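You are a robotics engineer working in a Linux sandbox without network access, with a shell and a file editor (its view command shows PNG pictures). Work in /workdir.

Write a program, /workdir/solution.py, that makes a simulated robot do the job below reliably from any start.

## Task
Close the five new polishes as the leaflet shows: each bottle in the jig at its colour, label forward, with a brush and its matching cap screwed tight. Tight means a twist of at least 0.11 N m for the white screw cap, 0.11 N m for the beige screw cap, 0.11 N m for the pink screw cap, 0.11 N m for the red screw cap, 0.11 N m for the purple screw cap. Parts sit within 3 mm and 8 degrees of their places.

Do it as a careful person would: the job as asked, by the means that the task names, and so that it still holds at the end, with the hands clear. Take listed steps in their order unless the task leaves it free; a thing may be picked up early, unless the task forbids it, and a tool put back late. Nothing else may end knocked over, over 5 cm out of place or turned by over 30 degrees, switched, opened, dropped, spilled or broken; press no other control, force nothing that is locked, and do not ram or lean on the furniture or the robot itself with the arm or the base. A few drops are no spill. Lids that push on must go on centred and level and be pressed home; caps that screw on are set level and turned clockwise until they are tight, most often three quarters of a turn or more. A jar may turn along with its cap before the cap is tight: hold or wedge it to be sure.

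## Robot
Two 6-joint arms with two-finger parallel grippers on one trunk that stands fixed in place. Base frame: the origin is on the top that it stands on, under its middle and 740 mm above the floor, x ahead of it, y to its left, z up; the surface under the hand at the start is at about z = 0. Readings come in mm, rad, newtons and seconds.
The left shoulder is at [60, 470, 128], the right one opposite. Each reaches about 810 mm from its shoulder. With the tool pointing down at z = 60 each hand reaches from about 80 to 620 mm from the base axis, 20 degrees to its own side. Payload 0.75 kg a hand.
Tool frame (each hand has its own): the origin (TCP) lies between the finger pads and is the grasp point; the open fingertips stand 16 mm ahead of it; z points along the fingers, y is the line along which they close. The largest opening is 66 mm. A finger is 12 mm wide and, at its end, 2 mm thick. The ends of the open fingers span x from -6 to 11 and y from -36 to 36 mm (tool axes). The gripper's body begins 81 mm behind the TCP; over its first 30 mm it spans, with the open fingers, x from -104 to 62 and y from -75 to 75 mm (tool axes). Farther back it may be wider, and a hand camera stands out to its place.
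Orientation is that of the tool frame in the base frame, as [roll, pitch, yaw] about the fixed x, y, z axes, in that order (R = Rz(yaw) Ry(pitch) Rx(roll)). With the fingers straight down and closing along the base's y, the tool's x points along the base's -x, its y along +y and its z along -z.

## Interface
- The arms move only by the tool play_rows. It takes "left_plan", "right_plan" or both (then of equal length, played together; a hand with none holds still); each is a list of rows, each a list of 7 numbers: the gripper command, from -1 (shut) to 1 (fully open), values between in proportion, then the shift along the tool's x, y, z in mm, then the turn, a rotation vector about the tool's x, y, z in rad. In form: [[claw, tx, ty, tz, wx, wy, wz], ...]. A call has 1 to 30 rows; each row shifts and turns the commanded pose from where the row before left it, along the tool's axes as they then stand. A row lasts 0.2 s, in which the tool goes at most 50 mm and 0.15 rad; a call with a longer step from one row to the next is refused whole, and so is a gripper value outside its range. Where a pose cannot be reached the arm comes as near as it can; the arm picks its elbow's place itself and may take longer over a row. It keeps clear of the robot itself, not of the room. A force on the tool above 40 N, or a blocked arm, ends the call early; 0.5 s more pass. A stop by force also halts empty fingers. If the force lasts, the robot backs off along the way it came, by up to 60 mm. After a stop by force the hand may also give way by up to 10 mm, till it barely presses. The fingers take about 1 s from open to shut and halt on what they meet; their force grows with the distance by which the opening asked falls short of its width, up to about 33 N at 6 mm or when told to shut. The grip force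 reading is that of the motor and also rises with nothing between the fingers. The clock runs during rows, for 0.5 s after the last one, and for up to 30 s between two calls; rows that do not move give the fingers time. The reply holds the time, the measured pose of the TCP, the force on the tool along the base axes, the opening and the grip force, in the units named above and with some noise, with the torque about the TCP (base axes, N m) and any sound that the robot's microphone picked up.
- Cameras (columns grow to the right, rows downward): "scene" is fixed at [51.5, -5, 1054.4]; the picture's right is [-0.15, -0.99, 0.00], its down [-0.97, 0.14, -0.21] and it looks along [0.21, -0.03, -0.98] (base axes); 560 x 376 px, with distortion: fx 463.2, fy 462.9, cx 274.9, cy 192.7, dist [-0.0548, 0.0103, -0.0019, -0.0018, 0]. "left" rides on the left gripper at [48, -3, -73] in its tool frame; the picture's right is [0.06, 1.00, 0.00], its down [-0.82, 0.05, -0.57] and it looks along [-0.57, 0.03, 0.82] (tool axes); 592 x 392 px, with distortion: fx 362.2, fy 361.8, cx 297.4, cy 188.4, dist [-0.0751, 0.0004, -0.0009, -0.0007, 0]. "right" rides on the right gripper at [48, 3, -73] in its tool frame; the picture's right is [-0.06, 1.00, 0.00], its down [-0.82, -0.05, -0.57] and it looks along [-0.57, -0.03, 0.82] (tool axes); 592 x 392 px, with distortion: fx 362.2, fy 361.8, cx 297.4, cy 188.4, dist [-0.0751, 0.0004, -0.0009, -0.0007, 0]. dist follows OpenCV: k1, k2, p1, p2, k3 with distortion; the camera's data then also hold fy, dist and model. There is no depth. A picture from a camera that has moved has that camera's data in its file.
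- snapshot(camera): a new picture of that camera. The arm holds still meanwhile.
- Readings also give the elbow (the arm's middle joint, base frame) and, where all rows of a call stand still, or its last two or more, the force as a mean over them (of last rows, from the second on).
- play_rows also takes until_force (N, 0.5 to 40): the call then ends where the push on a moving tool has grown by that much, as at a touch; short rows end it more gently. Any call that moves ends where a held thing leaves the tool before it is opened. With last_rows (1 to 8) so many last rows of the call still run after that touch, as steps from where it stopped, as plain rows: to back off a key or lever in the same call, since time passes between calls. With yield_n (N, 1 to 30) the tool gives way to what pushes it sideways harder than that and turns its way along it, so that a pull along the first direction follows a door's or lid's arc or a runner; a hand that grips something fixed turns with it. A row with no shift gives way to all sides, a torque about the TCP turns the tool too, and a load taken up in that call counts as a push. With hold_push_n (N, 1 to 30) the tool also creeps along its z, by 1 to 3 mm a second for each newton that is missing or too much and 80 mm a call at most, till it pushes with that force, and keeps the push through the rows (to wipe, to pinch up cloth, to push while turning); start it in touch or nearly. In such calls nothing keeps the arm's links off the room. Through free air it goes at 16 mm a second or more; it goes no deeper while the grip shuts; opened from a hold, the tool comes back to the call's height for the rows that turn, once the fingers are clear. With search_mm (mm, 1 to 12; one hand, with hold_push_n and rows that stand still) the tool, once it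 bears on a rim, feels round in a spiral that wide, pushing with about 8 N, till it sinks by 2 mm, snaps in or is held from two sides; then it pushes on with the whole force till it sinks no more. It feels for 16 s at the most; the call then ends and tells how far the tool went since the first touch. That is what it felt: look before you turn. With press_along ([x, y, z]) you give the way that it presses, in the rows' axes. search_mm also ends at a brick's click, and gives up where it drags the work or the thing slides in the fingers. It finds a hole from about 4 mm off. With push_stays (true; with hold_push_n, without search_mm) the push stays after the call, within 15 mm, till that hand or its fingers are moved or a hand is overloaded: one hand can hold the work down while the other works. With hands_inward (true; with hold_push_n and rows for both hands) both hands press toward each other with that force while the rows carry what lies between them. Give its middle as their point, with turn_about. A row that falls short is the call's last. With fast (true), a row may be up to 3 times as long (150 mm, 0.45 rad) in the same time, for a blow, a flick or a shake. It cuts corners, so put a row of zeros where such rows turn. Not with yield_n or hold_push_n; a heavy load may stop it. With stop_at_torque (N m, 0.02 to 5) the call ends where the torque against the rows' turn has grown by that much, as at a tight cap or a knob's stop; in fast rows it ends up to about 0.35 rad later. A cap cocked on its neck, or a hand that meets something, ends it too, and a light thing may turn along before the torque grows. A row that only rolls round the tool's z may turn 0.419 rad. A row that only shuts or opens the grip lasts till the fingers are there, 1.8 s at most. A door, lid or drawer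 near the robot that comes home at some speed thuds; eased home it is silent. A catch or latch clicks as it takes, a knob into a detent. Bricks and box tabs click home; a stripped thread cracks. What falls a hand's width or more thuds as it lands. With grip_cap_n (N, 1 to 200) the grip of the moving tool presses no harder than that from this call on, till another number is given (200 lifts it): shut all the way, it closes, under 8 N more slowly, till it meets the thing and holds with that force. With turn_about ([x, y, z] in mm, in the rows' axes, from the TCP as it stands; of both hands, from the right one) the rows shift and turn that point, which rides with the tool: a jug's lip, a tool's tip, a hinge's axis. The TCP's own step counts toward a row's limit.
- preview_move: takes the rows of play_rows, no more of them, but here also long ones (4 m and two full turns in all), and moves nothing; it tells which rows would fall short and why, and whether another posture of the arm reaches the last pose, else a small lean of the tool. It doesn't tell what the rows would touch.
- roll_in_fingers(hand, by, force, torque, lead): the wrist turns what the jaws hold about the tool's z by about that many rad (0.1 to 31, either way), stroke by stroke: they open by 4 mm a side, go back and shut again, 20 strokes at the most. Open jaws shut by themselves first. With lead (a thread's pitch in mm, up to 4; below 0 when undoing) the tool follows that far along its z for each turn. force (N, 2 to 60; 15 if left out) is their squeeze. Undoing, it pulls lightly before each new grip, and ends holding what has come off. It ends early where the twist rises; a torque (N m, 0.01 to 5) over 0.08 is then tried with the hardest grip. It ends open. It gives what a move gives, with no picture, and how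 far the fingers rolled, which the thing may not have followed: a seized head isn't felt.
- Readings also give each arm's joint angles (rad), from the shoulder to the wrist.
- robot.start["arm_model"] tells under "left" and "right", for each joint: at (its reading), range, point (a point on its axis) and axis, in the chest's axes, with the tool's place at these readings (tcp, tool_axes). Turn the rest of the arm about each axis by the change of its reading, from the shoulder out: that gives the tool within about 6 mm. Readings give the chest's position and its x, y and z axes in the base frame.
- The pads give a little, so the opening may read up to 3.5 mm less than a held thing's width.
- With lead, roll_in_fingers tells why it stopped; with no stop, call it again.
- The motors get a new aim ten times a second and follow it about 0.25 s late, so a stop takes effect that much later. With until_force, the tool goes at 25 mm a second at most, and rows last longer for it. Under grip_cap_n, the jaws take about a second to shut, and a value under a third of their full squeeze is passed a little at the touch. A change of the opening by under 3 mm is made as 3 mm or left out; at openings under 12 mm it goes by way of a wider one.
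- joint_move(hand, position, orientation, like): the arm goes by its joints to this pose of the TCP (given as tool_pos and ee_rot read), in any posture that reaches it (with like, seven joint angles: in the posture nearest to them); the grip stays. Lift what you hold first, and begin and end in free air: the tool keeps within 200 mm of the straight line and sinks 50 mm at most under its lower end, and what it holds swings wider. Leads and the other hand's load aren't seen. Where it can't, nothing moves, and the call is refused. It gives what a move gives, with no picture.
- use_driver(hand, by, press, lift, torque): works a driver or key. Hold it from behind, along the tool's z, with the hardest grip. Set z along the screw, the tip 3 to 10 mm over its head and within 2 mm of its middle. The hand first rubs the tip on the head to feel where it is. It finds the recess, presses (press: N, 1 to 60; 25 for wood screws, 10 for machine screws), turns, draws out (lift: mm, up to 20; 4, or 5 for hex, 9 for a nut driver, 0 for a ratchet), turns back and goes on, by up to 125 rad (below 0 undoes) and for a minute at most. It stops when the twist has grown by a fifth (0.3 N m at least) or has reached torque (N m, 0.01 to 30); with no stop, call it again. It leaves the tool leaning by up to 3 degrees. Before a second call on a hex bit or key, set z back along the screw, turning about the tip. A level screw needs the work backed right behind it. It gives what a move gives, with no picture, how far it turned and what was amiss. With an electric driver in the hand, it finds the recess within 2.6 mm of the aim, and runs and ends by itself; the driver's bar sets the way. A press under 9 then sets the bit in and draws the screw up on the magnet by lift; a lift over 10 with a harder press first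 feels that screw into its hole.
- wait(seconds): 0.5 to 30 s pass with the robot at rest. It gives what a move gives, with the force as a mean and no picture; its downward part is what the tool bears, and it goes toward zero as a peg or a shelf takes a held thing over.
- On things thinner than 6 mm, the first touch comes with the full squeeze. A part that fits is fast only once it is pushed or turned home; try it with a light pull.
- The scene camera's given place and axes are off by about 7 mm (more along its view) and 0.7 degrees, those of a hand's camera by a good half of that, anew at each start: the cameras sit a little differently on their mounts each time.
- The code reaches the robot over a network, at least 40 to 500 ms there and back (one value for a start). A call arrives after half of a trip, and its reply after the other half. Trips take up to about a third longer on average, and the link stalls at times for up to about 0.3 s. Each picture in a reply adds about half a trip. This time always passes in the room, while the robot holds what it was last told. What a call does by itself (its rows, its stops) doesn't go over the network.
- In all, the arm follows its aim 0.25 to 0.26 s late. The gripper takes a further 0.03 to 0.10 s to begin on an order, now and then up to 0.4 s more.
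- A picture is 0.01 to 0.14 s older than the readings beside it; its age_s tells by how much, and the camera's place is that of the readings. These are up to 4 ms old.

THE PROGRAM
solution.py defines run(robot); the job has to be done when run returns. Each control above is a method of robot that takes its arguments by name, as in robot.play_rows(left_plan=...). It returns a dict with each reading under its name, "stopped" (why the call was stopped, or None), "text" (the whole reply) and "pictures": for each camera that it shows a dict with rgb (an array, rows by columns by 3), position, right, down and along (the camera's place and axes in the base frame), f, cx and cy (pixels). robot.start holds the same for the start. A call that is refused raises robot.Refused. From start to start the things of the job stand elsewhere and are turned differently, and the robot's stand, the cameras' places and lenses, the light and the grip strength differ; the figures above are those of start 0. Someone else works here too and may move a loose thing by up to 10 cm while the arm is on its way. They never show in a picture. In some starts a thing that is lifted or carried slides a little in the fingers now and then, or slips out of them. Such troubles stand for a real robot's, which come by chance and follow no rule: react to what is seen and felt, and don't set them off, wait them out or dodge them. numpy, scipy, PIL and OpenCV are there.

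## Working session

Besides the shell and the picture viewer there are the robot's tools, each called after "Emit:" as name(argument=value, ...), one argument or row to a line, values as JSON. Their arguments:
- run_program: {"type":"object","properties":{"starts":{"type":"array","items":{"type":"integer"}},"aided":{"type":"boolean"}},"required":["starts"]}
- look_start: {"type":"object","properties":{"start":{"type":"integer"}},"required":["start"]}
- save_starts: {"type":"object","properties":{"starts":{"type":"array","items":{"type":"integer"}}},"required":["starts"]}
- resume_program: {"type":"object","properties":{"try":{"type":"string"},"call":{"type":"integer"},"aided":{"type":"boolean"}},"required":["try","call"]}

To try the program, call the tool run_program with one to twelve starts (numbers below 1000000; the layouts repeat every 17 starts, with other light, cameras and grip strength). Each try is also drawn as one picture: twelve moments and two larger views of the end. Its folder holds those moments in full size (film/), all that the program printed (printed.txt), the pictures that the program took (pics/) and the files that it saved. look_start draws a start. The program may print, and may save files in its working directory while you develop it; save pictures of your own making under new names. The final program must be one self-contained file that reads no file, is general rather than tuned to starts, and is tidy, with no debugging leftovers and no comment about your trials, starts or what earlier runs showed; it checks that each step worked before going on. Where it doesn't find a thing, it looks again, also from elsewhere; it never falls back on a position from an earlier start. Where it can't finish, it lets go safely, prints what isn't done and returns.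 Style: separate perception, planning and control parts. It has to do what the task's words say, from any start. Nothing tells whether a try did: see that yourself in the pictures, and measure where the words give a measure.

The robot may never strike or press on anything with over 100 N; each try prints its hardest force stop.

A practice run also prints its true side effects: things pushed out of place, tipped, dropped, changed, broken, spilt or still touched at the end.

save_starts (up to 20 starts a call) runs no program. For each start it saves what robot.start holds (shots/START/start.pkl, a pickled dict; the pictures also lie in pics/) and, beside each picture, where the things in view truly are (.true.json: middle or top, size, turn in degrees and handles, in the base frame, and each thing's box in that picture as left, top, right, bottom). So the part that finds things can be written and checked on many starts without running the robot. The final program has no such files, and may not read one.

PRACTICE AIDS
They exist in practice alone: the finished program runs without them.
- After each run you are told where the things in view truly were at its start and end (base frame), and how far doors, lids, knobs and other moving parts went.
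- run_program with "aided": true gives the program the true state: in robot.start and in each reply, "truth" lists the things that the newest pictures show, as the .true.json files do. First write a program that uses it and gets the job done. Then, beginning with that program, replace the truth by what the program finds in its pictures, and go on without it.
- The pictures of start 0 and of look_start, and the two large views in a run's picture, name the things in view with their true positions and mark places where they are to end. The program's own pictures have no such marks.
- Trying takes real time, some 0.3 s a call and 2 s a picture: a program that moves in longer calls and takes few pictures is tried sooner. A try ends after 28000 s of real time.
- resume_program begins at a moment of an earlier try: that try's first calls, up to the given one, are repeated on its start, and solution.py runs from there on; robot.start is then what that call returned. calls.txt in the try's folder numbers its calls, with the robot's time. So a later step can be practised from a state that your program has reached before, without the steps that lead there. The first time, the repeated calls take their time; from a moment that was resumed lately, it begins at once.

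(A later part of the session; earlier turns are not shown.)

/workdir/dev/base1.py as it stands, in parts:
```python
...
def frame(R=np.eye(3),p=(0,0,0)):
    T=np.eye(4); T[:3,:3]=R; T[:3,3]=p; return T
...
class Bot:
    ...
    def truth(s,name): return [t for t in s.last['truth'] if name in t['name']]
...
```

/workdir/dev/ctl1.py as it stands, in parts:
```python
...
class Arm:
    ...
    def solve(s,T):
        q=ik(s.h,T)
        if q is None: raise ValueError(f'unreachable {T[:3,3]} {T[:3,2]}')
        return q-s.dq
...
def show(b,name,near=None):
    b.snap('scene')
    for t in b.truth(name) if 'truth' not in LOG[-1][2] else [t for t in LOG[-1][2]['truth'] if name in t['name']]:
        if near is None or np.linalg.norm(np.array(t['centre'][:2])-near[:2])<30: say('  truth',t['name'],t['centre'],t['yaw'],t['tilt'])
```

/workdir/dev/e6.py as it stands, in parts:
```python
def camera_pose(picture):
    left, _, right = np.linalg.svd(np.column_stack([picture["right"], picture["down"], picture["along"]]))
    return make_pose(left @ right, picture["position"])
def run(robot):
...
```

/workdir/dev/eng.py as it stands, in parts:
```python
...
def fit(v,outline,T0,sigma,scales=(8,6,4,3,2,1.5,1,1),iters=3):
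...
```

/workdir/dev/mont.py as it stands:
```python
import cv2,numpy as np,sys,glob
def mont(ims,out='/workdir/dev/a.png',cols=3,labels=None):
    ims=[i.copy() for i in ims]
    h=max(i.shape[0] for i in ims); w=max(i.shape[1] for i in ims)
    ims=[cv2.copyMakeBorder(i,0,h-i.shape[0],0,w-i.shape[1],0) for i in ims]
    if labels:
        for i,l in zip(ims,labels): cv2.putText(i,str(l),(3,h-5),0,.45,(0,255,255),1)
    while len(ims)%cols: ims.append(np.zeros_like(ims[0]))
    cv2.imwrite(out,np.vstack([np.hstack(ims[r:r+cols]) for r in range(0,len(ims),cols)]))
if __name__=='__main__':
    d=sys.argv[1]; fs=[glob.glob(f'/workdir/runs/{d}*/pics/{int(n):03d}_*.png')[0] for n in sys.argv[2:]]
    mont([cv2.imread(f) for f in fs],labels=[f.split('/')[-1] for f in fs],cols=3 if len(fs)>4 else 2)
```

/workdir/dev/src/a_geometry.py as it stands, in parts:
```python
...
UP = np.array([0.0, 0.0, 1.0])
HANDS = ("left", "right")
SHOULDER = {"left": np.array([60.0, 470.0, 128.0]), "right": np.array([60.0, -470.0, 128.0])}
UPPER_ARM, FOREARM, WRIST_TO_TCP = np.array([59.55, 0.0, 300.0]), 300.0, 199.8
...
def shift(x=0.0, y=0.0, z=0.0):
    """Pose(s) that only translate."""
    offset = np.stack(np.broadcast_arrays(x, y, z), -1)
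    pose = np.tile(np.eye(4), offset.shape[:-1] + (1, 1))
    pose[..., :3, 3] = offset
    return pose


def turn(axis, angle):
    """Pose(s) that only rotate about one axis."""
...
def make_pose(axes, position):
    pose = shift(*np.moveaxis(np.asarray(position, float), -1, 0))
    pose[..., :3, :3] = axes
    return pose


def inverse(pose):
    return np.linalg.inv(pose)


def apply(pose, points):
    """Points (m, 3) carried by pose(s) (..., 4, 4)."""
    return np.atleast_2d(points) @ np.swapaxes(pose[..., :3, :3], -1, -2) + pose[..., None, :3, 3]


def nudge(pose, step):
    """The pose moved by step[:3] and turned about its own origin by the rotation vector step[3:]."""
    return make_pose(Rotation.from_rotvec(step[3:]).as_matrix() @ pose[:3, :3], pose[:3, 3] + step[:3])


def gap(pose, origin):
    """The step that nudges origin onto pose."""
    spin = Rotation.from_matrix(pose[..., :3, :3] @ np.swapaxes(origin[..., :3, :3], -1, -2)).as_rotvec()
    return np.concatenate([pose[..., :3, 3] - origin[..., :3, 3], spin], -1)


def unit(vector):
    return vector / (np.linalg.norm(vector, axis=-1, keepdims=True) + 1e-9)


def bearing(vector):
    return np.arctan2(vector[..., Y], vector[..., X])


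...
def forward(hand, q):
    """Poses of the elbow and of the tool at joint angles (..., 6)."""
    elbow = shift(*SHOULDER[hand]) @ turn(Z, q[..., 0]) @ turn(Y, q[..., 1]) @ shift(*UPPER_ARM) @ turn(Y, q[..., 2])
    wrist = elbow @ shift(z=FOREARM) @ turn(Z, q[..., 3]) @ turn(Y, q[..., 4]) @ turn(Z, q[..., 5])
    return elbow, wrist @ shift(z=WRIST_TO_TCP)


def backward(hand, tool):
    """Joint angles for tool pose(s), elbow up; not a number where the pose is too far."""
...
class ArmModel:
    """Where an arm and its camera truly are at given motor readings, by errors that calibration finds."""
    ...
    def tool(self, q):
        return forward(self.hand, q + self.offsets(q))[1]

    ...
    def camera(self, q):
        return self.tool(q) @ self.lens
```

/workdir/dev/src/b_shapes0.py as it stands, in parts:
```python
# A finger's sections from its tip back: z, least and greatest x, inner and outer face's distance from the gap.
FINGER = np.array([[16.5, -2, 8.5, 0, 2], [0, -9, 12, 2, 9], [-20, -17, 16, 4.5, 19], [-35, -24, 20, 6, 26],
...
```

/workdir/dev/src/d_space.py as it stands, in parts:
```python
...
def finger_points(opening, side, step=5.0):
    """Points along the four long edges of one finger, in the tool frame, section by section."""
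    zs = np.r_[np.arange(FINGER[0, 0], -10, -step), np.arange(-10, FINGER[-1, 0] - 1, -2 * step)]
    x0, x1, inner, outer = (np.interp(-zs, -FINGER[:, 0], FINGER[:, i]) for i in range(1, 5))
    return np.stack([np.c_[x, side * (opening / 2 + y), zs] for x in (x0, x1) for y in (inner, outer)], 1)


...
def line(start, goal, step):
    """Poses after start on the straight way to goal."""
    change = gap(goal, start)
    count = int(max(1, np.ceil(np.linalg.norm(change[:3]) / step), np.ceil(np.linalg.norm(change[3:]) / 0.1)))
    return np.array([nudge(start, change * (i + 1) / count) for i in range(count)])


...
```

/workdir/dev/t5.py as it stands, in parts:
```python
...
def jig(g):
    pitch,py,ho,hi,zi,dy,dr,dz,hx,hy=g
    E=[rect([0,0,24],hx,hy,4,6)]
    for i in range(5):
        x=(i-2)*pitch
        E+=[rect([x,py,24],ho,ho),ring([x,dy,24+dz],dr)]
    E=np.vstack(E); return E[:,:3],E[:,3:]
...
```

```bash
cd /workdir/dev; cat t5.py | head -12; cd src; cat > b_shapes.py <<'E'


# ======================================================================================================================
# Shapes: what the things look like
# ======================================================================================================================

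# A finger's sections from its tip back: z, least and greatest x, inner and outer face's distance from the gap.
FINGER = np.array([[16.5, -2, 8.5, 0, 2], [0, -9, 12, 2, 9], [-20, -17, 16, 4.5, 19], [-35, -24, 20, 6, 26],
                   [-50, -30, 29, 7, 30], [-60, -26, 25, 7, 30], [-70, -22, 21, 7, 30]])

# An outline is an array of edge samples. A row holds the point, the edge's direction, the normals of the two faces
# that meet there, and 1 where the surface is smooth, so that the edge shows only as a silhouette.
POINT, TANGENT, FACE_A, FACE_B, SMOOTH = slice(0, 3), slice(3, 6), slice(6, 9), slice(9, 12), 12


def edge(a, b, face_a, face_b, smooth=False, step=2.5):
    count = max(1, round(np.linalg.norm(b - a) / step))
    points = a + (np.arange(count)[:, None] + 0.5) / count * (b - a)
    return np.c_[points, np.tile(np.r_[unit(b - a), face_a, face_b, smooth], (count, 1))]


def circle(radius, z, count=24):
    angle = np.arange(count) * 2 * np.pi / count
    return np.c_[radius * np.cos(angle), radius * np.sin(angle), np.full(count, float(z))]


def rectangle(half_x, half_y, z, rounding=0.0):
    """Corner points, anticlockwise."""
    angle = np.linspace(0, np.pi / 2, 4) if rounding else np.zeros(1)
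    return np.array([[sx * (half_x - rounding) + rounding * np.cos(a + k * np.pi / 2),
                      sy * (half_y - rounding) + rounding * np.sin(a + k * np.pi / 2), z]
                     for k, (sx, sy) in enumerate([(1, 1), (-1, 1), (-1, -1), (1, -1)]) for a in angle])


def marking(corners, normal=UP, step=2.5):
    """A closed line on a flat face."""
    return np.vstack([edge(a, b, normal, normal, step=step) for a, b in zip(corners, np.roll(corners, -1, 0))])


def solid(rings, sharp, smooth_sides=True, step=2.5):
    """The edges of a body through these rings, from the bottom up; sharp lists the rings that show as creases."""
    rings = np.array(rings)
    sides = unit(np.cross(np.roll(rings, -1, 1)[:-1] - rings[:-1], rings[1:] - rings[:-1]))
    faces = np.concatenate([np.broadcast_to(-UP, sides[:1].shape), sides, np.broadcast_to(UP, sides[:1].shape)])
    edges = []
    for i, k in np.ndindex(rings.shape[:2]):
        edges.append(edge(rings[i, k - 1], rings[i, k], faces[i, k - 1], faces[i + 1, k - 1], i not in sharp, step))
        if i:
            edges.append(edge(rings[i - 1, k], rings[i, k], faces[i, k - 1], faces[i, k], smooth_sides, step))
    return np.vstack(edges)


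def facing(outline, eyes):
    """Which samples show to eye(s) given in the outline's frame."""
    a, b = (eyes @ outline[:, face].T > (outline[:, POINT] * outline[:, face]).sum(1) for face in (FACE_A, FACE_B))
    return np.where(outline[:, SMOOTH] > 0, a != b, a | b)


# The jig's frame lies on the table under its middle, x along the pockets, the colour dots on the side of -y.
JIG_SIZE = np.array([269.6, 71.8, 24.0])
POCKET_PITCH, POCKET_HALF = 54.0, 16.0
POCKETS = np.array([[(i - 2) * POCKET_PITCH, 6.0, 10.0] for i in range(5)])
DOTS = POCKETS * [1, 0, 0] + [0, -23.0, 24.35]
JIG = np.vstack([marking(rectangle(*JIG_SIZE[:2] / 2, JIG_SIZE[Z], 4), step=4)]
                + [marking(rectangle(POCKET_HALF, POCKET_HALF, JIG_SIZE[Z]) + pocket * [1, 1, 0]) for pocket in POCKETS]
                + [marking(circle(6.8, 0, 18) + dot) for dot in DOTS])
E
cat > c_vision.py <<'E'


# ======================================================================================================================
# Perception: pictures and edges
# ======================================================================================================================

def camera_pose(picture):
    left, _, right = np.linalg.svd(np.column_stack([picture["right"], picture["down"], picture["along"]]))
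    return make_pose(left @ right, picture["position"])


class View:
    """A picture of a hand camera, and the ways to measure in it."""

    DIRECTIONS = 8

    def __init__(self, picture, model, opening):
        self.picture, self.model, self.opening = picture, model, opening
        self.q = backward(model.hand, camera_pose(picture) @ inverse(model.mount))
        self.rgb = cv2.GaussianBlur(picture["rgb"].astype(np.float32) / 255, (0, 0), 0.6)
        self.lab = cv2.cvtColor(self.rgb, cv2.COLOR_RGB2Lab)
        self.edge_maps = {}
        self.update()

    def update(self):
        """Take the camera's place from the arm's latest calibration, and mask the fingers."""
        self.tool, self.pose = self.model.tool(self.q), self.model.camera(self.q)
        covered = np.zeros(self.rgb.shape[:2], np.uint8)
        for side in (-1, 1):
            sections = self.project(apply(self.tool, finger_points(self.opening, side)[:-2].reshape(-1, 3)))
            for pair in zip(sections.reshape(-1, 4, 2), sections.reshape(-1, 4, 2)[1:]):
                cv2.fillConvexPoly(covered, cv2.convexHull(np.vstack(pair).astype(np.int32)), 1)
        dark = (self.lab[..., 0] < 0.5 * np.percentile(self.lab[..., 0], 85)).astype(np.uint8)
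        self.free = 1 - cv2.dilate(dark & cv2.dilate(covered, np.ones((17, 17))) | cv2.erode(covered, np.ones((21, 21))),
                                   np.ones((5, 5)))

    def project(self, points):
        picture = self.picture
        local = (points - self.pose[:3, 3]) @ self.pose[:3, :3]
        x, y = (np.clip(local[..., i] / np.maximum(local[..., Z], 1), -1.5, 1.5) for i in (X, Y))
        k1, k2, p1, p2, k3 = picture["dist"]
        r = np.minimum(x * x + y * y, 2)
        radial = 1 + r * (k1 + r * (k2 + r * k3))
        return np.stack([picture["f"] * (x * radial + 2 * p1 * x * y + p2 * (r + 2 * x * x)) + picture["cx"],
                         picture["fy"] * (y * radial + p1 * (r + 2 * y * y) + 2 * p2 * x * y) + picture["cy"]], -1)

    def on_level(self, pixels, z):
        """Where the rays of these pixels meet the height z."""
        picture = self.picture
        matrix = np.array([[picture["f"], 0, picture["cx"]], [0, picture["fy"], picture["cy"]], [0, 0, 1]])
        flat = cv2.undistortPoints(np.reshape(pixels, (-1, 1, 2)).astype(float), matrix, np.array(picture["dist"], float))
        rays = np.c_[flat[:, 0], np.ones(len(flat))] @ self.pose[:3, :3].T
        return self.pose[:3, 3] + rays * ((z - self.pose[Z, 3]) / np.minimum(rays[:, Z], -0.05))[:, None]

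    def scale(self, points):
        """Pixels for each mm at these points."""
        return self.picture["f"] / np.maximum((points - self.pose[:3, 3]) @ self.pose[:3, Z], 1)

    @staticmethod
    def sample(image, pixels, mode=cv2.INTER_LINEAR):
        rows = pixels.reshape(len(pixels), -1, 2).astype(np.float32)
        return cv2.remap(image, rows, None, mode).reshape(pixels.shape[:-1] + image.shape[2:])

    def shows(self, points):
        """Which points lie in the picture, clear of the fingers."""
        return self.sample(self.free, self.project(points), cv2.INTER_NEAREST) > 0

    def nearest_edges(self, points, tangents, spread):
        """For edge samples: their pixels and normals, the way to the edges near them, their weight, and which show."""
        pixels = self.project(points)
        along = unit(self.project(points + 0.1 * tangents) - pixels)
        across = along[:, ::-1] * [-1, 1]
        reach = np.ceil(2.5 * spread + 2)
        steps = np.arange(-reach, reach + 0.01, 0.5)
        strip = (pixels[:, None, None] + steps[:, None, None] * across[:, None, None]
                 + np.array([[-1.5], [0], [1.5]]) * along[:, None, None])
        profile = self.sample(self.lab, strip).mean(2)
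        clear = self.sample(self.free, strip, cv2.INTER_NEAREST).min(2) > 0
        slope = np.linalg.norm((profile[:, 2:] - profile[:, :-2]) * [1, 1.3, 1.3], axis=2)
        before, peak, after = slope[:, :-2], slope[:, 1:-1], slope[:, 2:]
        offsets = steps[2:-2] + 0.25 * (before - after) / np.minimum(before - 2 * peak + after, -1e-6)
        shown = clear[:, len(steps) // 2]
        is_edge = (peak > before) & (peak >= after) & clear[:, :-4] & clear[:, 4:] & shown[:, None]
        weights = is_edge * (peak ** 2 / (peak ** 2 + 2.5 ** 2)) ** 2 * np.exp(-0.5 * np.minimum((offsets / spread) ** 2, 50))
        total = weights.sum(1)
        return pixels, across, (weights * offsets).sum(1) / (total + 1e-9), total / (total + 0.15), shown

    def edge_map(self, tolerance):
        """For each edge direction and pixel, how surely such an edge lies within the tolerance, less the clutter."""
        if tolerance not in self.edge_maps:
            gx, gy = (cv2.Sobel(self.lab, -1, *order, scale=1 / 8) for order in ((1, 0), (0, 1)))
            tensor = ((gx + 1j * gy) ** 2).sum(2)
            strength = np.abs(tensor) / (np.abs(tensor) + 2.5 ** 2) * cv2.erode(self.free, np.ones((3, 3)))
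            maps = []
            for k in range(self.DIRECTIONS):
                agree = np.maximum(np.cos(np.angle(-tensor) - 2 * np.pi * k / self.DIRECTIONS), 0) ** 2
                wide = cv2.dilate(cv2.blur((strength * agree).astype(np.float32), (2, 2)), np.ones((tolerance | 1,) * 2))
                maps.append(cv2.GaussianBlur(wide, (0, 0), tolerance / 3))
            maps = np.array(maps) - 0.7 * cv2.GaussianBlur(np.mean(maps, 0), (0, 0), 2 + tolerance)
            self.edge_maps[tolerance] = maps.astype(np.float16)
        return self.edge_maps[tolerance]


def edge_scores(views, outline, poses, tolerance, unseen=0.15):
    """How well each pose puts the outline on edges of the pictures: quick and coarse, for searching."""
    total, count = np.zeros(len(poses)), np.zeros(len(poses))
    for view in views:
        index, sample = np.nonzero(facing(outline, apply(inverse(poses), view.pose[:3, 3])[:, 0]))
        points = apply(poses, outline[:, POINT])[index, sample]
        pixels = view.project(points)
        along = view.project(apply(poses, outline[:, POINT] + outline[:, TANGENT])[index, sample]) - pixels
        direction = np.round(bearing(along) / np.pi * View.DIRECTIONS).astype(int) % View.DIRECTIONS
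        u, v = np.round(pixels).astype(int).T
        inside = (u >= 0) & (v >= 0) & (u < view.free.shape[1]) & (v < view.free.shape[0])
        u, v = u * inside, v * inside
        shown = inside & (view.free[v, u] > 0)
        total += np.bincount(index, shown * view.edge_map(tolerance)[direction, v, u], len(poses))
        count += np.bincount(index, shown, len(poses))
    return total / (count + unseen * len(outline))


def trust(spread, axes=np.eye(3)):
    """Information matrix of a guess, from its spreads along and (in degrees) about the given axes."""
    both = np.kron(np.eye(2), axes)
    return both @ np.diag(1 / np.r_[spread[:3], np.radians(spread[3:])] ** 2) @ both.T


@dataclass
class Fit:
    pose: np.ndarray
    information: np.ndarray     # what the pictures alone tell about the pose
    quality: float              # the share of the visible outline that lies on edges
    shown: float                # the share of the outline that is in view


def fit_outline(views, outline, guess, prior, spreads=(5, 3, 2, 1.3, 1)):
    """Move a guessed pose until the outline lies on the pictures' edges, looking ever more narrowly (in pixels)."""
    pose = guess
    for spread in np.repeat(spreads, 3):
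        information, pull, weights, facing_count = np.zeros((6, 6)), np.zeros(6), [np.zeros(0)], 1e-9
        for view in views:
            samples = outline[facing(outline, apply(inverse(pose), view.pose[:3, 3])[0])]
            if len(samples):
                points = apply(pose, samples[:, POINT])
                pixels, across, way, weight, shown = view.nearest_edges(points, samples[:, TANGENT] @ pose[:3, :3].T, spread)
                slide = np.stack([((view.project(points + 0.05 * e) - pixels) * across).sum(1) / 0.05 for e in np.eye(3)], 1)
                effect = np.c_[slide, np.cross(points - pose[:3, 3], slide)] / (2 * spread)
                information += (effect.T * weight) @ effect
                pull += (effect.T * weight) @ way / (2 * spread)
                weights.append(weight[shown])
                facing_count += len(samples)
        pose = nudge(pose, np.linalg.solve(information + prior, pull - prior @ gap(pose, guess)))
    weights = np.concatenate(weights)
    return Fit(pose, information, weights.sum() / (len(weights) + 1e-9), len(weights) / facing_count)


def blobs(view, mask, z, least, most):
    """Middles, at the height z, of the mask's patches whose area in square mm lies within the bounds."""
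    _, _, stats, middles = cv2.connectedComponentsWithStats(cv2.morphologyEx(mask.astype(np.uint8) & view.free,
                                                                             cv2.MORPH_OPEN, np.ones((3, 3))))
    points = view.on_level(middles, z)[1:]
    area = stats[1:, cv2.CC_STAT_AREA] / view.scale(points) ** 2
    return points[(area > least) & (area < most)]


def row_poses(points, places):
    """Level poses that put two neighbours in a row of places on two of the points."""
    pitch = np.linalg.norm(places[1] - places[0])
    return [shift(*(a + b)[:2] / 2) @ turn(Z, bearing(b - a)) @ shift(*-(p + q)[:2] / 2)
            for a, b in itertools.permutations(points, 2) if abs(np.linalg.norm(b - a) / pitch - 1) < 0.15
            for p, q in zip(places, places[1:])]


def redness(view):
    return view.lab[..., 1] - np.median(view.lab[..., 1][view.free > 0])


def find_jig(view, near=None, within=45.0):
    """The jig in one picture, by its row of coloured dots, trusting the camera's place only roughly."""
    guesses = row_poses(blobs(view, redness(view) > 5, DOTS[0, Z], 30, 260), DOTS)
    if near is not None:
        guesses = [g for g in guesses if np.linalg.norm(apply(g, DOTS) - apply(near, DOTS), axis=1).max() < within] + [near]
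    if not guesses:
        return None
    order = np.argsort(-edge_scores([view], JIG[::2], np.array(guesses), 7))
    fits = [fit_outline([view], JIG, guesses[i], trust([12, 12, 12, 3, 3, 4]), (7, 5, 3, 2, 1.3, 1)) for i in order[:3]]
    best = max(fits, key=lambda fit: fit.quality * (fit.shown + 1))
    return best if best.quality > 0.45 and best.shown > 0.3 else None


def calibrate(sightings, jig):
    """Set the arms' errors so that all sightings (view, jig in the camera's frame, information) agree; return the jig."""
    models = list({view.model: None for view, _, _ in sightings})
    size = len(ArmModel.SPREAD)
    jitter = np.diag([0.35, 0.35, 0.45, 0.002, 0.002, 0.002]) ** 2
    roots = np.array([np.linalg.cholesky(np.linalg.inv(np.linalg.inv(information + 1e-6 * np.eye(6)) + jitter)).T
                      for _, _, information in sightings])
    q, seen = np.array([view.q for view, _, _ in sightings]), np.array([local for _, local, _ in sightings])

    def level(x):
        return shift(*x[-3:-1]) @ turn(Z, x[-1] / 100)

    def misfits(x):
        cameras = np.zeros_like(seen)
        for i, model in enumerate(models):
            model.errors = x[i * size:(i + 1) * size] * ArmModel.SPREAD
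            own = np.array([view.model is model for view, _, _ in sightings])
            cameras[own] = model.camera(q[own])
        return np.einsum("nij,nj->ni", roots, gap(cameras @ seen, level(x)))

    def residuals(x):
        misfit = misfits(x)
        softened = misfit / (1 + (misfit ** 2).sum(1, keepdims=True) / 25) ** 0.35
        return np.r_[softened.ravel(), x[:-3]]

    start = np.r_[np.concatenate([model.errors / ArmModel.SPREAD for model in models]), jig[:2, 3], 100 * bearing(jig[:3, X])]
    solution = least_squares(residuals, start, max_nfev=30).x
    return level(solution), np.linalg.norm(misfits(solution), axis=1)
E
cd ..; cat > lib.py <<'E'
import glob,pickle,os,sys,time
_src=''.join(open(f).read() for f in sorted(glob.glob('/workdir/dev/src/[a-z]_*.py')) if 'shapes0' not in f)
exec(compile(_src,'sol','exec'))
open('/tmp/sol','w').write(_src)
from mont import mont
np.set_printoptions(precision=2,suppress=True,linewidth=200)
RUNS=['012_start0','012_start15']+[f'013_start{s}' for s in (1,2,4,5,7,9,11,12,13,14,16)]
def rpose(r,h): return make_pose(Rotation.from_euler('xyz',r[h+'_ee_rot']).as_matrix(),r[h+'_tool_pos'])
def load(run,cal=True):
    L=pickle.load(open(f'/workdir/runs/{run}/log.pkl','rb')); s=L[0][2]
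    M={h:ArmModel(h,inverse(rpose(s,h))@camera_pose(s['pictures'][h])) for h in HANDS}; V=[]; truth={}
    if cal and os.path.exists(f'/workdir/dev/cal/{run}.pkl'):
        for h,e in pickle.load(open(f'/workdir/dev/cal/{run}.pkl','rb')).items(): M[h].errors=e
    for i,(n,k,r) in enumerate(L):
        if 'left_tool_pos' in r: last=r
        for t in r.get('truth',[]): truth[t['name']+(str(t['centre']) if 'brush' in t['name'] else '')]=t
        if n=='snapshot':
            for h,p in r['pictures'].items():
                if h!='scene': v=View(p,M[h],last[h+'_opening']); v.tag=r.get('tag'); v.truth=r.get('truth'); v.call=i; V.append(v)
    return M,V,truth
def tpose(t,z=None): return shift(t['centre'][0],t['centre'][1],t['foot_top_z'][0] if z is None else z)@turn(Z,np.radians(t['yaw']))
def crop(v,p,half,size=260,outline=None,pose=None,gamma=1,col=(0,255,0)):
    c=v.project(np.array(p,float)); s=size/(2*half*v.scale(np.array(p,float)))
    A=np.array([[s,0,size/2-s*c[0]],[0,s,size/2-s*c[1]]]); im=cv2.warpAffine(v.picture['rgb'][...,::-1],A,(size,size),flags=cv2.INTER_CUBIC)
    if gamma!=1: im=(255*(im/255.)**gamma).astype(np.uint8)
    if outline is not None:
        S=outline[facing(outline,apply(inverse(pose),v.pose[:3,3])[0])]
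        for u in v.project(apply(pose,S[:,POINT]))*s+A[:,2]: cv2.circle(im,tuple(np.round(u).astype(int)),0 if size<400 else 1,col,-1)
    return im
E
mkdir -p cal; cat > t14.py <<'E'
from lib import *
for run in RUNS:
    M,V,T=load(run,False); TJ=tpose(T['capping jig']); t0=time.time(); S=[]; line=''
    for v in V:
        if v.tag not in('survey','cal'): continue
        f=find_jig(v); sh=v.shows(apply(TJ,JIG[:,POINT])).mean()
        if f is None: line+='.' if sh<.35 else 'm'; continue
        e=gap(f.pose,TJ); bad=np.linalg.norm(e[:3])>35 or abs(e[5])>.2; line+='B' if bad else '+'
        if not bad: S.append((v,inverse(v.pose)@f.pose,f.information))
    t1=time.time(); J,mis=calibrate(S,S[0][0].pose@S[0][1])
    for v in V: v.update()
    E=np.array([gap(v.pose@l,J) for v,l,_ in S])*[1,1,1,57.3,57.3,57.3]
    print(run[4:].ljust(8),line.ljust(33),f'{t1-t0:.1f} {time.time()-t1:.1f}s','J',gap(J,TJ)[[0,1,5]]*[1,1,57.3],'rms',np.sqrt(np.median(E**2,0))*1.48,'mis',np.sort(mis)[[len(mis)//2,-2,-1]])
    pickle.dump({h:M[h].errors for h in HANDS},open(f'cal/{run}.pkl','wb'))
E
python3 t14.py
```

```text
from geo import load,snaps,least_squares
from eng import *
from mont import mont
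import pickle
np.set_printoptions(precision=2,suppress=True,linewidth=170)
def jig(g):
    pitch,py,ho,hi,zi,dy,dr,dz,hx,hy=g
    E=[rect([0,0,24],hx,hy,4,6)]
    for i in range(5):
        x=(i-2)*pitch
        E+=[rect([x,py,24],ho,ho),ring([x,dy,24+dz],dr)]
    E=np.vstack(E); return E[:,:3],E[:,3:]
start0   ..++....+B..++++++B+++++++m+++++  8.1 0.2s J [0.03 2.47 0.04] rms [0.29 0.15 0.29 0.18 0.38 0.06] mis [1.   2.18 3.58]
start15  .+++B...B+..++++++++++++++++++++  8.7 0.2s J [ 4.13 -0.18  0.  ] rms [0.18 0.23 0.27 0.3  0.18 0.07] mis [1.04 1.84 2.55]
start1   .B++....++..++++++++++++++++++m+  7.7 0.2s J [-6.53  1.53  0.57] rms [0.26 0.17 0.31 0.13 0.25 0.04] mis [ 0.98 17.88 19.6 ]
start2   .++++...BB..++++++++++mmm+B+++++  7.4 0.4s J [-5.31 -3.   -0.86] rms [0.4  0.22 0.34 0.2  0.31 0.08] mis [  1.14  12.01 112.82]
start4   ..++....++..++B++++++++++m++++    6.6 0.2s J [ 2.74 -1.35  0.34] rms [0.35 0.33 0.39 0.33 0.29 0.09] mis [1.38 1.82 2.19]
start5   .++++...B...+++++++++++++++++++   7.5 0.2s J [ 0.03 -0.18 -0.  ] rms [0.23 0.18 0.28 0.1  0.25 0.05] mis [0.94 2.   3.57]
start7   .++++...++..++++++++++++B++++++   7.5 0.2s J [ 0.21 -0.2  -0.46] rms [0.3  0.22 0.25 0.17 0.42 0.06] mis [1.22 1.78 1.86]
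start9   ..++...B+...++++++++++++++++++++  7.8 0.2s J [ 3.11  0.38 -0.35] rms [0.23 0.11 0.23 0.12 0.3  0.07] mis [0.88 1.41 1.61]
start11  ..m....B+B..++++++B+++++++++++B+  7.6 0.2s J [-3.2   2.34  0.84] rms [0.3  0.23 0.25 0.15 0.63 0.06] mis [1.19 1.97 8.52]
start12  ..++....++..++++++++++++++++++++  7.0 0.2s J [-2.99  2.81  0.47] rms [0.16 0.27 0.33 0.56 0.19 0.08] mis [1.08 2.05 2.32]
start13  Bm++....mm..++B+++++++++++++++m+  7.6 0.2s J [-4.58  1.25  0.28] rms [0.27 0.17 0.34 0.1  0.41 0.05] mis [1.11 1.39 1.79]
start14  ..++....m+..++++++++B+++++++++++  8.4 0.2s J [ 2.63 -2.46 -0.64] rms [0.36 0.21 0.37 0.21 0.42 0.08] mis [  1.72   2.8  128.2 ]
start16  .++++...++..++++++B+m+++++++++++  8.0 0.2s J [-2.75  1.3   0.7 ] rms [0.39 0.27 0.39 0.2  0.45 0.08] mis [1.27 2.82 4.87]
```

```bash
cd /workdir/dev; cat > t15.py <<'E'
from lib import *
D={}
for run in RUNS+['004_start0','004_start5','004_start9'][:0]:
    M,V,T=load(run); TJ=tpose(T['capping jig']); S=[]
    for v in V:
        f=find_jig(v,TJ,22)
        if f: S.append((v.model.hand,v.q,v.model.mount,inverse(v.pose)@f.pose,f.information,f.quality,f.shown,v.tag))
    D[run]=(TJ,S)
pickle.dump(D,open('sight.pkl','wb'))
E
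python3 t15.py; cat > t16.py <<'E'
from lib import *
D=pickle.load(open('sight.pkl','rb'))
def rot(v): return make_pose(Rotation.from_rotvec(v).as_matrix(),[0,0,0])
G=dict(dq=[.03]*6,sag=[.01]*2,cam=[3.5]*3+[.007]*3,base=[3]*3,tilt=[.005]*2,link=[2]*4,gain=[.01]*6,wsag=[.01]*2,axis=[.005]*3)
def cam(h,q,mount,p):
    q=q.copy(); fore=np.sin(q[:,1]+q[:,2]); o=np.zeros_like(q)+p['dq']+p['gain']*(q-[0,0,1.5,0,1.5,0])
    o[:,1]+=p['sag'][0]*(1.3*np.sin(q[:,1])+fore); o[:,2]+=p['sag'][1]*fore
    el,T=forward(h,q); a3=el[:,:3,2]; a4=(el@turn(Z,q[:,3]))[:,:3,1]; tq=np.cross(T[:,:3,2],-UP)
    o[:,3]+=p['wsag'][0]*(tq*a3).sum(1); o[:,4]+=p['wsag'][1]*(tq*a4).sum(1)
    q=q+o; l=p['link']; ax=p['axis']
    T=shift(*SHOULDER[h]+p['base'])@rot([*p['tilt'],0])@turn(Z,q[:,0])@turn(X,ax[0])@turn(Y,q[:,1])@shift(*UPPER_ARM+[0,l[3],l[0]])@turn(Y,q[:,2])@shift(z=FOREARM+l[1])@turn(X,ax[1])@turn(Z,q[:,3])@turn(Y,q[:,4])@turn(X,ax[2])@turn(Z,q[:,5])@shift(z=WRIST_TO_TCP+l[2])
    return T@nudge(mount,p['cam'])
jit=np.diag([.35,.35,.45,.002,.002,.002])**2
def solve(TJ,S,h,use):
    S=[s for s in S if s[0]==h]; q=np.array([s[1] for s in S]); seen=np.array([s[3] for s in S]); W=np.array([np.linalg.cholesky(np.linalg.inv(np.linalg.inv(s[4]+1e-6*np.eye(6))+jit)).T for s in S])
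    def un(x):
        p={k:np.zeros(len(v)) for k,v in G.items()}; i=0
        for k in use: p[k]=x[i:i+len(G[k])]*G[k]; i+=len(G[k])
        return p
    def mis(x): return np.einsum('nij,nj->ni',W,gap(cam(h,q,S[0][2],un(x))@seen,TJ@turn(Z,x[-1]*.003)))
    def res(x): m=mis(x); return np.r_[(m/(1+(m**2).sum(1,keepdims=True)/25)**.35).ravel(),x]
    r=least_squares(res,np.zeros(sum(len(G[k]) for k in use)+1)); return 2*r.cost,un(r.x),len(S)
B=['dq','cam']
for ex in ([],['sag'],['base'],['tilt'],['link'],['gain'],['wsag'],['axis'],['sag','base'],['sag','base','tilt'],['sag','link','wsag'],['sag','base','tilt','link','gain','wsag','axis']):
    R=[solve(*D[run],h,B+ex) for run in D for h in HANDS]
    print(ex,'cost/view',np.round(sum(r[0] for r in R)/sum(r[2] for r in R),2),{k:(np.mean([r[1][k] for r in R],0)/G[k],np.std([r[1][k] for r in R],0)/G[k]) for k in (ex if len(ex)!=3 else [])+(B if len(ex)>3 else [])})
E
python3 t16.py | sed 's/array//g'
```

```text
[] cost/view 5.49 {}
['sag'] cost/view 4.91 {'sag': (([-0.02, -0.18]), ([0.3 , 0.77]))}
['base'] cost/view 3.31 {'base': (([0.33, 0.05, 0.01]), ([1.43, 0.56, 0.38]))}
['tilt'] cost/view 5.22 {'tilt': (([-0.11, -0.07]), ([0.9, 0.7]))}
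['link'] cost/view 4.17 {'link': (([ 0.03,  0.13, -0.06,  0.07]), ([0.57, 0.73, 0.32, 0.46]))}
['gain'] cost/view 4.05 {'gain': (([-0.01,  0.08,  0.12,  0.02,  0.07, -0.  ]), ([0.43, 0.25, 0.33, 0.2 , 0.25, 0.08]))}
['wsag'] cost/view 5.18 {'wsag': (([-0.03,  0.03]), ([0.28, 0.69]))}
['axis'] cost/view 5.39 {'axis': (([-0.06, -0.03,  0.03]), ([0.45, 0.14, 0.34]))}
['sag', 'base'] cost/view 3.25 {'sag': (([-0.04, -0.19]), ([0.11, 0.27])), 'base': (([0.31, 0.08, 0.07]), ([1.42, 0.55, 0.39]))}
['sag', 'base', 'tilt'] cost/view 3.1 {}
['sag', 'link', 'wsag'] cost/view 4.03 {}
['sag', 'base', 'tilt', 'link', 'gain', 'wsag', 'axis'] cost/view 2.86 {'sag': (([ 0.04, -0.06]), ([0.18, 0.21])), 'base': (([0.21, 0.09, 0.12]), ([1.28, 0.54, 0.33])), 'tilt': (([ 0.04, -0.06]), ([0.38, 0.48])), 'link': (([-0.1 ,  0.22, -0.05,  0.07]), ([0.27, 0.29, 0.28, 0.26])), 'gain': (([-0.09,  0.13,  0.18,  0.01,  0.15, -0.  ]), ([0.18, 0.16, 0.14, 0.12, 0.14, 0.03])), 'wsag': (([-0.04,  0.1 ]), ([0.12, 0.3 ])), 'axis': (([-0.08, -0.04,  0.05]), ([0.21, 0.14, 0.19])), 'dq': (([ 0.  ,  0.02,  0.02, -0.06,  0.18,  0.42]), ([0.4 , 0.22, 0.12, 1.16, 0.92, 1.01])), 'cam': (([ 0.28,  0.03, -0.09, -0.22, -0.13,  0.09]), ([1.02, 0.74, 0.49, 0.51, 0.59, 0.23]))}
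```

```bash
cd /workdir/dev; sed -i '/^for ex in/,$d' t16.py; cat >> t16.py <<'E'
G['base']=[6,6,3]
for run in D:
    for h in HANDS:
        c,p,n=solve(*D[run],h,B+['base']); print(run[4:].ljust(8),h.ljust(5),n,f'{c/n:.1f}','base',p['base'],'dq',p['dq']*57.3,'cam',p['cam']*[1,1,1,57.3,57.3,57.3])
import json
for s in (1,2,5): 
    r=pickle.load(open(f'../runs/013_start{s}/log.pkl','rb'))[0][2]; print(r['chest position'],r['chest axes'],r['arm_model']['left'] if s==1 else '')
E
python3 t16.py | cut -c1-900
```

```text
start0   left  13 3.9 base [-0.35 -2.82  1.47] dq [-1.19  0.33 -0.03  3.85 -0.19 -2.  ] cam [-4.72 -0.65  1.09  0.26  0.04 -0.1 ]
start0   right 12 4.8 base [-1.42 -1.32 -0.06] dq [-0.69  0.15 -0.01  2.1  -0.28  2.32] cam [-5.11  0.5   1.38  0.08 -0.22  0.12]
start15  left  15 1.5 base [-3.78  0.74  0.56] dq [-0.25 -0.06  0.29 -0.02 -2.17  3.06] cam [ 2.62 -0.9   2.87 -0.08  0.03  0.17]
start15  right 12 2.0 base [-3.31 -0.85  0.48] dq [-0.67  0.22 -0.15  1.37 -0.34 -1.01] cam [ 4.31  0.34 -3.65 -0.23  0.17 -0.06]
start1   left  16 2.8 base [11.38  1.38  1.41] dq [ 0.4   0.23 -0.02 -1.05  3.57 -0.95] cam [ 0.68 -1.47  1.55  0.12  0.12 -0.04]
start1   right 12 5.4 base [ 1.76  0.68 -0.34] dq [ 0.1   0.12  0.12 -0.65  0.6   1.34] cam [ 4.2  -1.86 -2.26 -0.12 -0.16  0.1 ]
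start2   left  18 2.8 base [-0.75 -0.05 -0.28] dq [-0.05 -0.02 -0.15  0.11  0.01  0.12] cam [-0.9  -0.59  2.27  0.03 -0.27  0.01]
start2   right 11 17.4 base [13.47  2.09 -1.39] dq [ 1.14  0.54 -0.   -3.44  3.88  1.18] cam [ 0.4  -1.39 -2.37 -0.16  0.49  0.08]
start4   left  13 2.2 base [ 0.3   3.62 -0.62] dq [ 0.8  -0.35  0.03 -3.57 -0.48  0.7 ] cam [-1.35 -3.23  2.27  0.09 -0.66  0.07]
start4   right 12 1.8 base [-4.41  0.49  1.06] dq [-0.32 -0.11  0.39  0.08 -1.28  0.95] cam [ 0.17  1.4  -0.34 -0.17 -0.42  0.04]
start5   left  16 2.7 base [ 0.06 -0.07  0.05] dq [-0.13 -0.04  0.15  0.3  -0.16 -0.64] cam [-2.83  3.67 -2.57 -0.42 -0.03 -0.07]
start5   right 10 1.2 base [-0.05  0.14 -0.77] dq [ 0.18  0.14 -0.05 -0.43  0.01  0.38] cam [-2.46 -3.89  2.99 -0.17 -0.3   0.06]
start7   left  17 2.5 base [-2.89 -2.11  0.49] dq [-1.15  0.23  0.06  3.5  -1.17  3.02] cam [-5.23  6.73  3.24 -0.3   0.01  0.1 ]
start7   right 11 2.5 base [ 3.89  0.71 -1.51] dq [ 0.43 -0.26 -0.01 -1.39  1.42 -0.34] cam [ 1.82  3.58 -0.54 -0.42  0.29 -0.06]
start9   left  16 3.9 base [-5.65 -1.43  0.63] dq [ 0.64 -0.1   0.24 -0.54 -0.85  2.33] cam [ 5.81  0.17 -1.26  0.01 -0.37  0.12]
start9   right 11 1.2 base [-0.09 -2.31 -0.04] dq [ 0.17  0.26 -0.15  0.68 -0.79  1.27] cam [ 2.27  0.73 -4.18 -0.44 -0.12  0.06]
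start11  left  15 4.7 base [11.66  2.96  0.81] dq [ 1.25 -0.39  0.28 -3.95  3.06 -1.78] cam [ 0.11  2.88 -5.15  0.11 -0.04 -0.13]
start11  right 14 1.7 base [-2.31  0.22 -0.37] dq [-0.07  0.27 -0.23  0.05 -0.49  0.56] cam [ 7.5   0.53 -1.78 -0.26 -0.11  0.03]
start12  left  15 2.9 base [ 6.14 -2.44 -1.28] dq [-0.47 -0.07 -0.01  1.84  1.77 -0.76] cam [ 0.91  0.02 -1.29 -0.12  0.09 -0.04]
start12  right 12 1.9 base [-1.79  0.24 -1.7 ] dq [ 0.31  0.1   0.03 -1.   -0.6   1.51] cam [ 2.84  0.11 -2.86  0.13  0.26  0.08]
start13  left  16 1.7 base [6.01 0.39 1.35] dq [-0.45  0.27  0.21  0.82  1.01  1.1 ] cam [ 1.08  1.38  1.41  0.01 -0.12  0.04]
start13  right 13 2.5 base [ 1.94 -0.67 -1.97] dq [-0.84 -0.42  0.12  1.68  1.37  3.3 ] cam [-0.62 -1.46 -3.29  0.19  0.    0.2 ]
start14  left  15 3.4 base [-5.88  3.13  2.97] dq [ 0.73  0.16  0.72 -2.59 -3.02 -1.27] cam [10.12 -6.12 -1.75  0.1   0.05 -0.01]
start14  right 12 2.1 base [ 2.65  0.4  -1.28] dq [ 0.22 -0.11  0.14 -0.76  0.85  2.12] cam [ 1.58  0.4  -2.53 -0.45 -0.06  0.11]
start16  left  18 2.1 base [7.44 2.86 0.05] dq [ 0.62 -0.29  0.13 -2.66  1.78  4.39] cam [ 0.34  3.47  0.8   0.15 -0.07  0.2 ]
start16  right 13 2.8 base [-2.15 -1.46  1.24] dq [-0.94  0.18  0.08  2.29 -0.11 -2.6 ] cam [ 3.14 -1.12  4.08  0.03  0.01 -0.13]
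[0.1, -0.2, 128.0] [[1.0, 0.0004, 0.0], [-0.0004, 1.0, 0.0], [0.0, 0.0, 1.0]] {'at': [0.9348, 0.42953, 0.0, 1.00653, 0.00279, 1.72334, 0.92974], 'range': [[-3.05433, 3.05433], [-1.81514, 1.22173], [0.0, 0.0], [0.03491, 3.10669], [-3.05433, 3.05433], [-1.8326, 2.19911], [-3.05433, 3.05433]], 'point': [[60.0, 470.0, -48.0], [60.0, 470.0, 0.0], [60.0, 470.0, 0.0], [166.4, 326.0, 248.0], [284.1, 166.5, 274.9], [343.0, 86.8, 288.3], [341.6, 88.1, 183.6]], 'axis': [[0.0, 0.0, -1.0], [0.8044, 0.594, 0.0], [0.0, 0.0, 0.0], [0.8044, 0.594, 0.0], [-0.5887, 0.7971, -0.1344], [0.8047, 0.5937, -0.0027], [0.0127, -0.0126, 0.9998]], 'slides': [False, False, False, False, False, False, False], 'tcp': [340.5, 89.3, 88.6], 'tool_axes': [[-0.9999, 0.0046, 0.012], [0.0047, 0.9999, 0.0126], [-0.0119, 0.0126, -0.9998]]}
[0.0, -0.1, 128.0] [[1.0, 0.0004, 0.0], [-0.0004, 1.0, 0.0], [0.0, 0.0, 1.0]] 
[-0.1, -0.2, 128.1] [[1.0, 0.0, 0.0], [0.0, 1.0, 0.0], [0.0, 0.0, 1.0]] 
```

```bash
cd /workdir/dev; sed -i '/^G\[.base.\]=/,$d' t16.py; sed -i 's/    return T@nudge(mount,p\[.cam.\])/    T[:,:3,3]+=p["pivot"][0]*np.cross(a3,T[:,:3,2])+p["pivot"][1]*np.cross(a4,T[:,:3,2])\n&/' t16.py; cat >> t16.py <<'E'
G['base']=[7,4,2]; G['pivot']=[7,7]; G['dq']=[.015,.007,.007,.04,.035,.035]
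for ex in (['base'],['pivot'],['base','pivot'],['base','tilt'],['base','sag'],['base','wsag'],['base','gain'],['base','axis'],['base','link']):
    R=[solve(*D[run],h,B+ex) for run in D for h in HANDS]
    print(ex,'cost/view',np.round(sum(r[0] for r in R)/sum(r[2] for r in R),2),np.median([r[0]/r[2] for r in R]).round(2),{k:(np.mean([r[1][k] for r in R],0)/G[k],np.std([r[1][k] for r in R],0)/G[k]) for k in ex})
R=[solve(*D[run],h,B+['base','tilt']) for run in D for h in HANDS]
A=np.array([np.r_[r[1]['dq']*57.3,r[1]['base'],r[1]['tilt']*57.3,r[1]['cam']*[1,1,1,57.3,57.3,57.3]] for r in R]); print(A.std(0)); print(np.corrcoef(A.T)[3:6]); print(np.linalg.lstsq(A[:,3:6],A,rcond=None)[0]); print((A-A[:,3:6]@np.linalg.lstsq(A[:,3:6],A,rcond=None)[0]).std(0))
E
python3 t16.py | sed 's/array//g'
```

```text
['base'] cost/view 3.14 2.55 {'base': (([0.18, 0.04, 0.  ]), ([0.75, 0.44, 0.47]))}
['pivot'] cost/view 4.77 3.22 {'pivot': (([ 0.03, -0.02]), ([0.18, 0.31]))}
['base', 'pivot'] cost/view 3.03 2.37 {'base': (([0.18, 0.05, 0.01]), ([0.73, 0.43, 0.46])), 'pivot': (([-0.  , -0.01]), ([0.12, 0.06]))}
['base', 'tilt'] cost/view 2.97 2.3 {'base': (([ 0.18,  0.05, -0.01]), ([0.76, 0.45, 0.4 ])), 'tilt': (([-0.04,  0.04]), ([0.46, 0.55]))}
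['base', 'sag'] cost/view 3.09 2.52 {'base': (([0.18, 0.06, 0.06]), ([0.75, 0.44, 0.46])), 'sag': (([-0.03, -0.05]), ([0.09, 0.22]))}
['base', 'wsag'] cost/view 3.11 2.47 {'base': (([0.18, 0.04, 0.02]), ([0.75, 0.44, 0.44])), 'wsag': (([0.01, 0.03]), ([0.18, 0.19]))}
['base', 'gain'] cost/view 2.98 2.3 {'base': (([0.17, 0.07, 0.09]), ([0.76, 0.5 , 0.45])), 'gain': (([-0.05,  0.08,  0.15,  0.01,  0.09, -0.  ]), ([0.15, 0.13, 0.15, 0.16, 0.14, 0.03]))}
['base', 'axis'] cost/view 3.05 2.39 {'base': (([ 0.18,  0.04, -0.  ]), ([0.75, 0.45, 0.44])), 'axis': (([-0.1 , -0.05,  0.04]), ([0.35, 0.14, 0.25]))}
['base', 'link'] cost/view 3.02 2.36 {'base': (([0.15, 0.06, 0.07]), ([0.72, 0.46, 0.44])), 'link': (([ 0.06,  0.19, -0.04,  0.07]), ([0.14, 0.21, 0.32, 0.31]))}
[0.64 0.16 0.18 2.01 1.6  1.78 5.31 1.82 0.8  0.13 0.16 3.55 2.56 2.55 0.21 0.23 0.07]
[[-0.96  0.2  -0.29  1.   -0.31 -0.03 -0.43 -0.92  0.07  0.52 -0.22 -0.34  0.25  0.31 -0.03 -0.01 -0.12]
 [ 0.32 -0.11 -0.32 -0.31  1.   -0.1   0.95  0.23 -0.21 -0.04  0.47 -0.23  0.16 -0.2   0.09  0.37 -0.17]
 [ 0.01 -0.1   0.04 -0.03 -0.1   1.   -0.07  0.05 -0.45 -0.22  0.19 -0.14  0.23  0.05 -0.08 -0.14  0.93]]
[[-0.3   0.01 -0.04  1.    0.    0.   -0.4  -0.85 -0.01  0.04 -0.01 -0.82  0.44  0.35 -0.    0.01 -0.  ]
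 [ 0.   -0.   -0.04  0.    1.    0.    3.06 -0.06 -0.11  0.01  0.04 -0.71  0.45 -0.23  0.    0.05 -0.  ]
 [-0.01 -0.    0.02 -0.    0.    1.    0.11  0.03 -0.18 -0.01  0.02 -0.1   0.34 -0.01 -0.02 -0.02  0.04]]
[0.18 0.16 0.16 0.   0.   0.   1.38 0.69 0.69 0.11 0.13 3.07 2.29 2.41 0.21 0.21 0.02]
```

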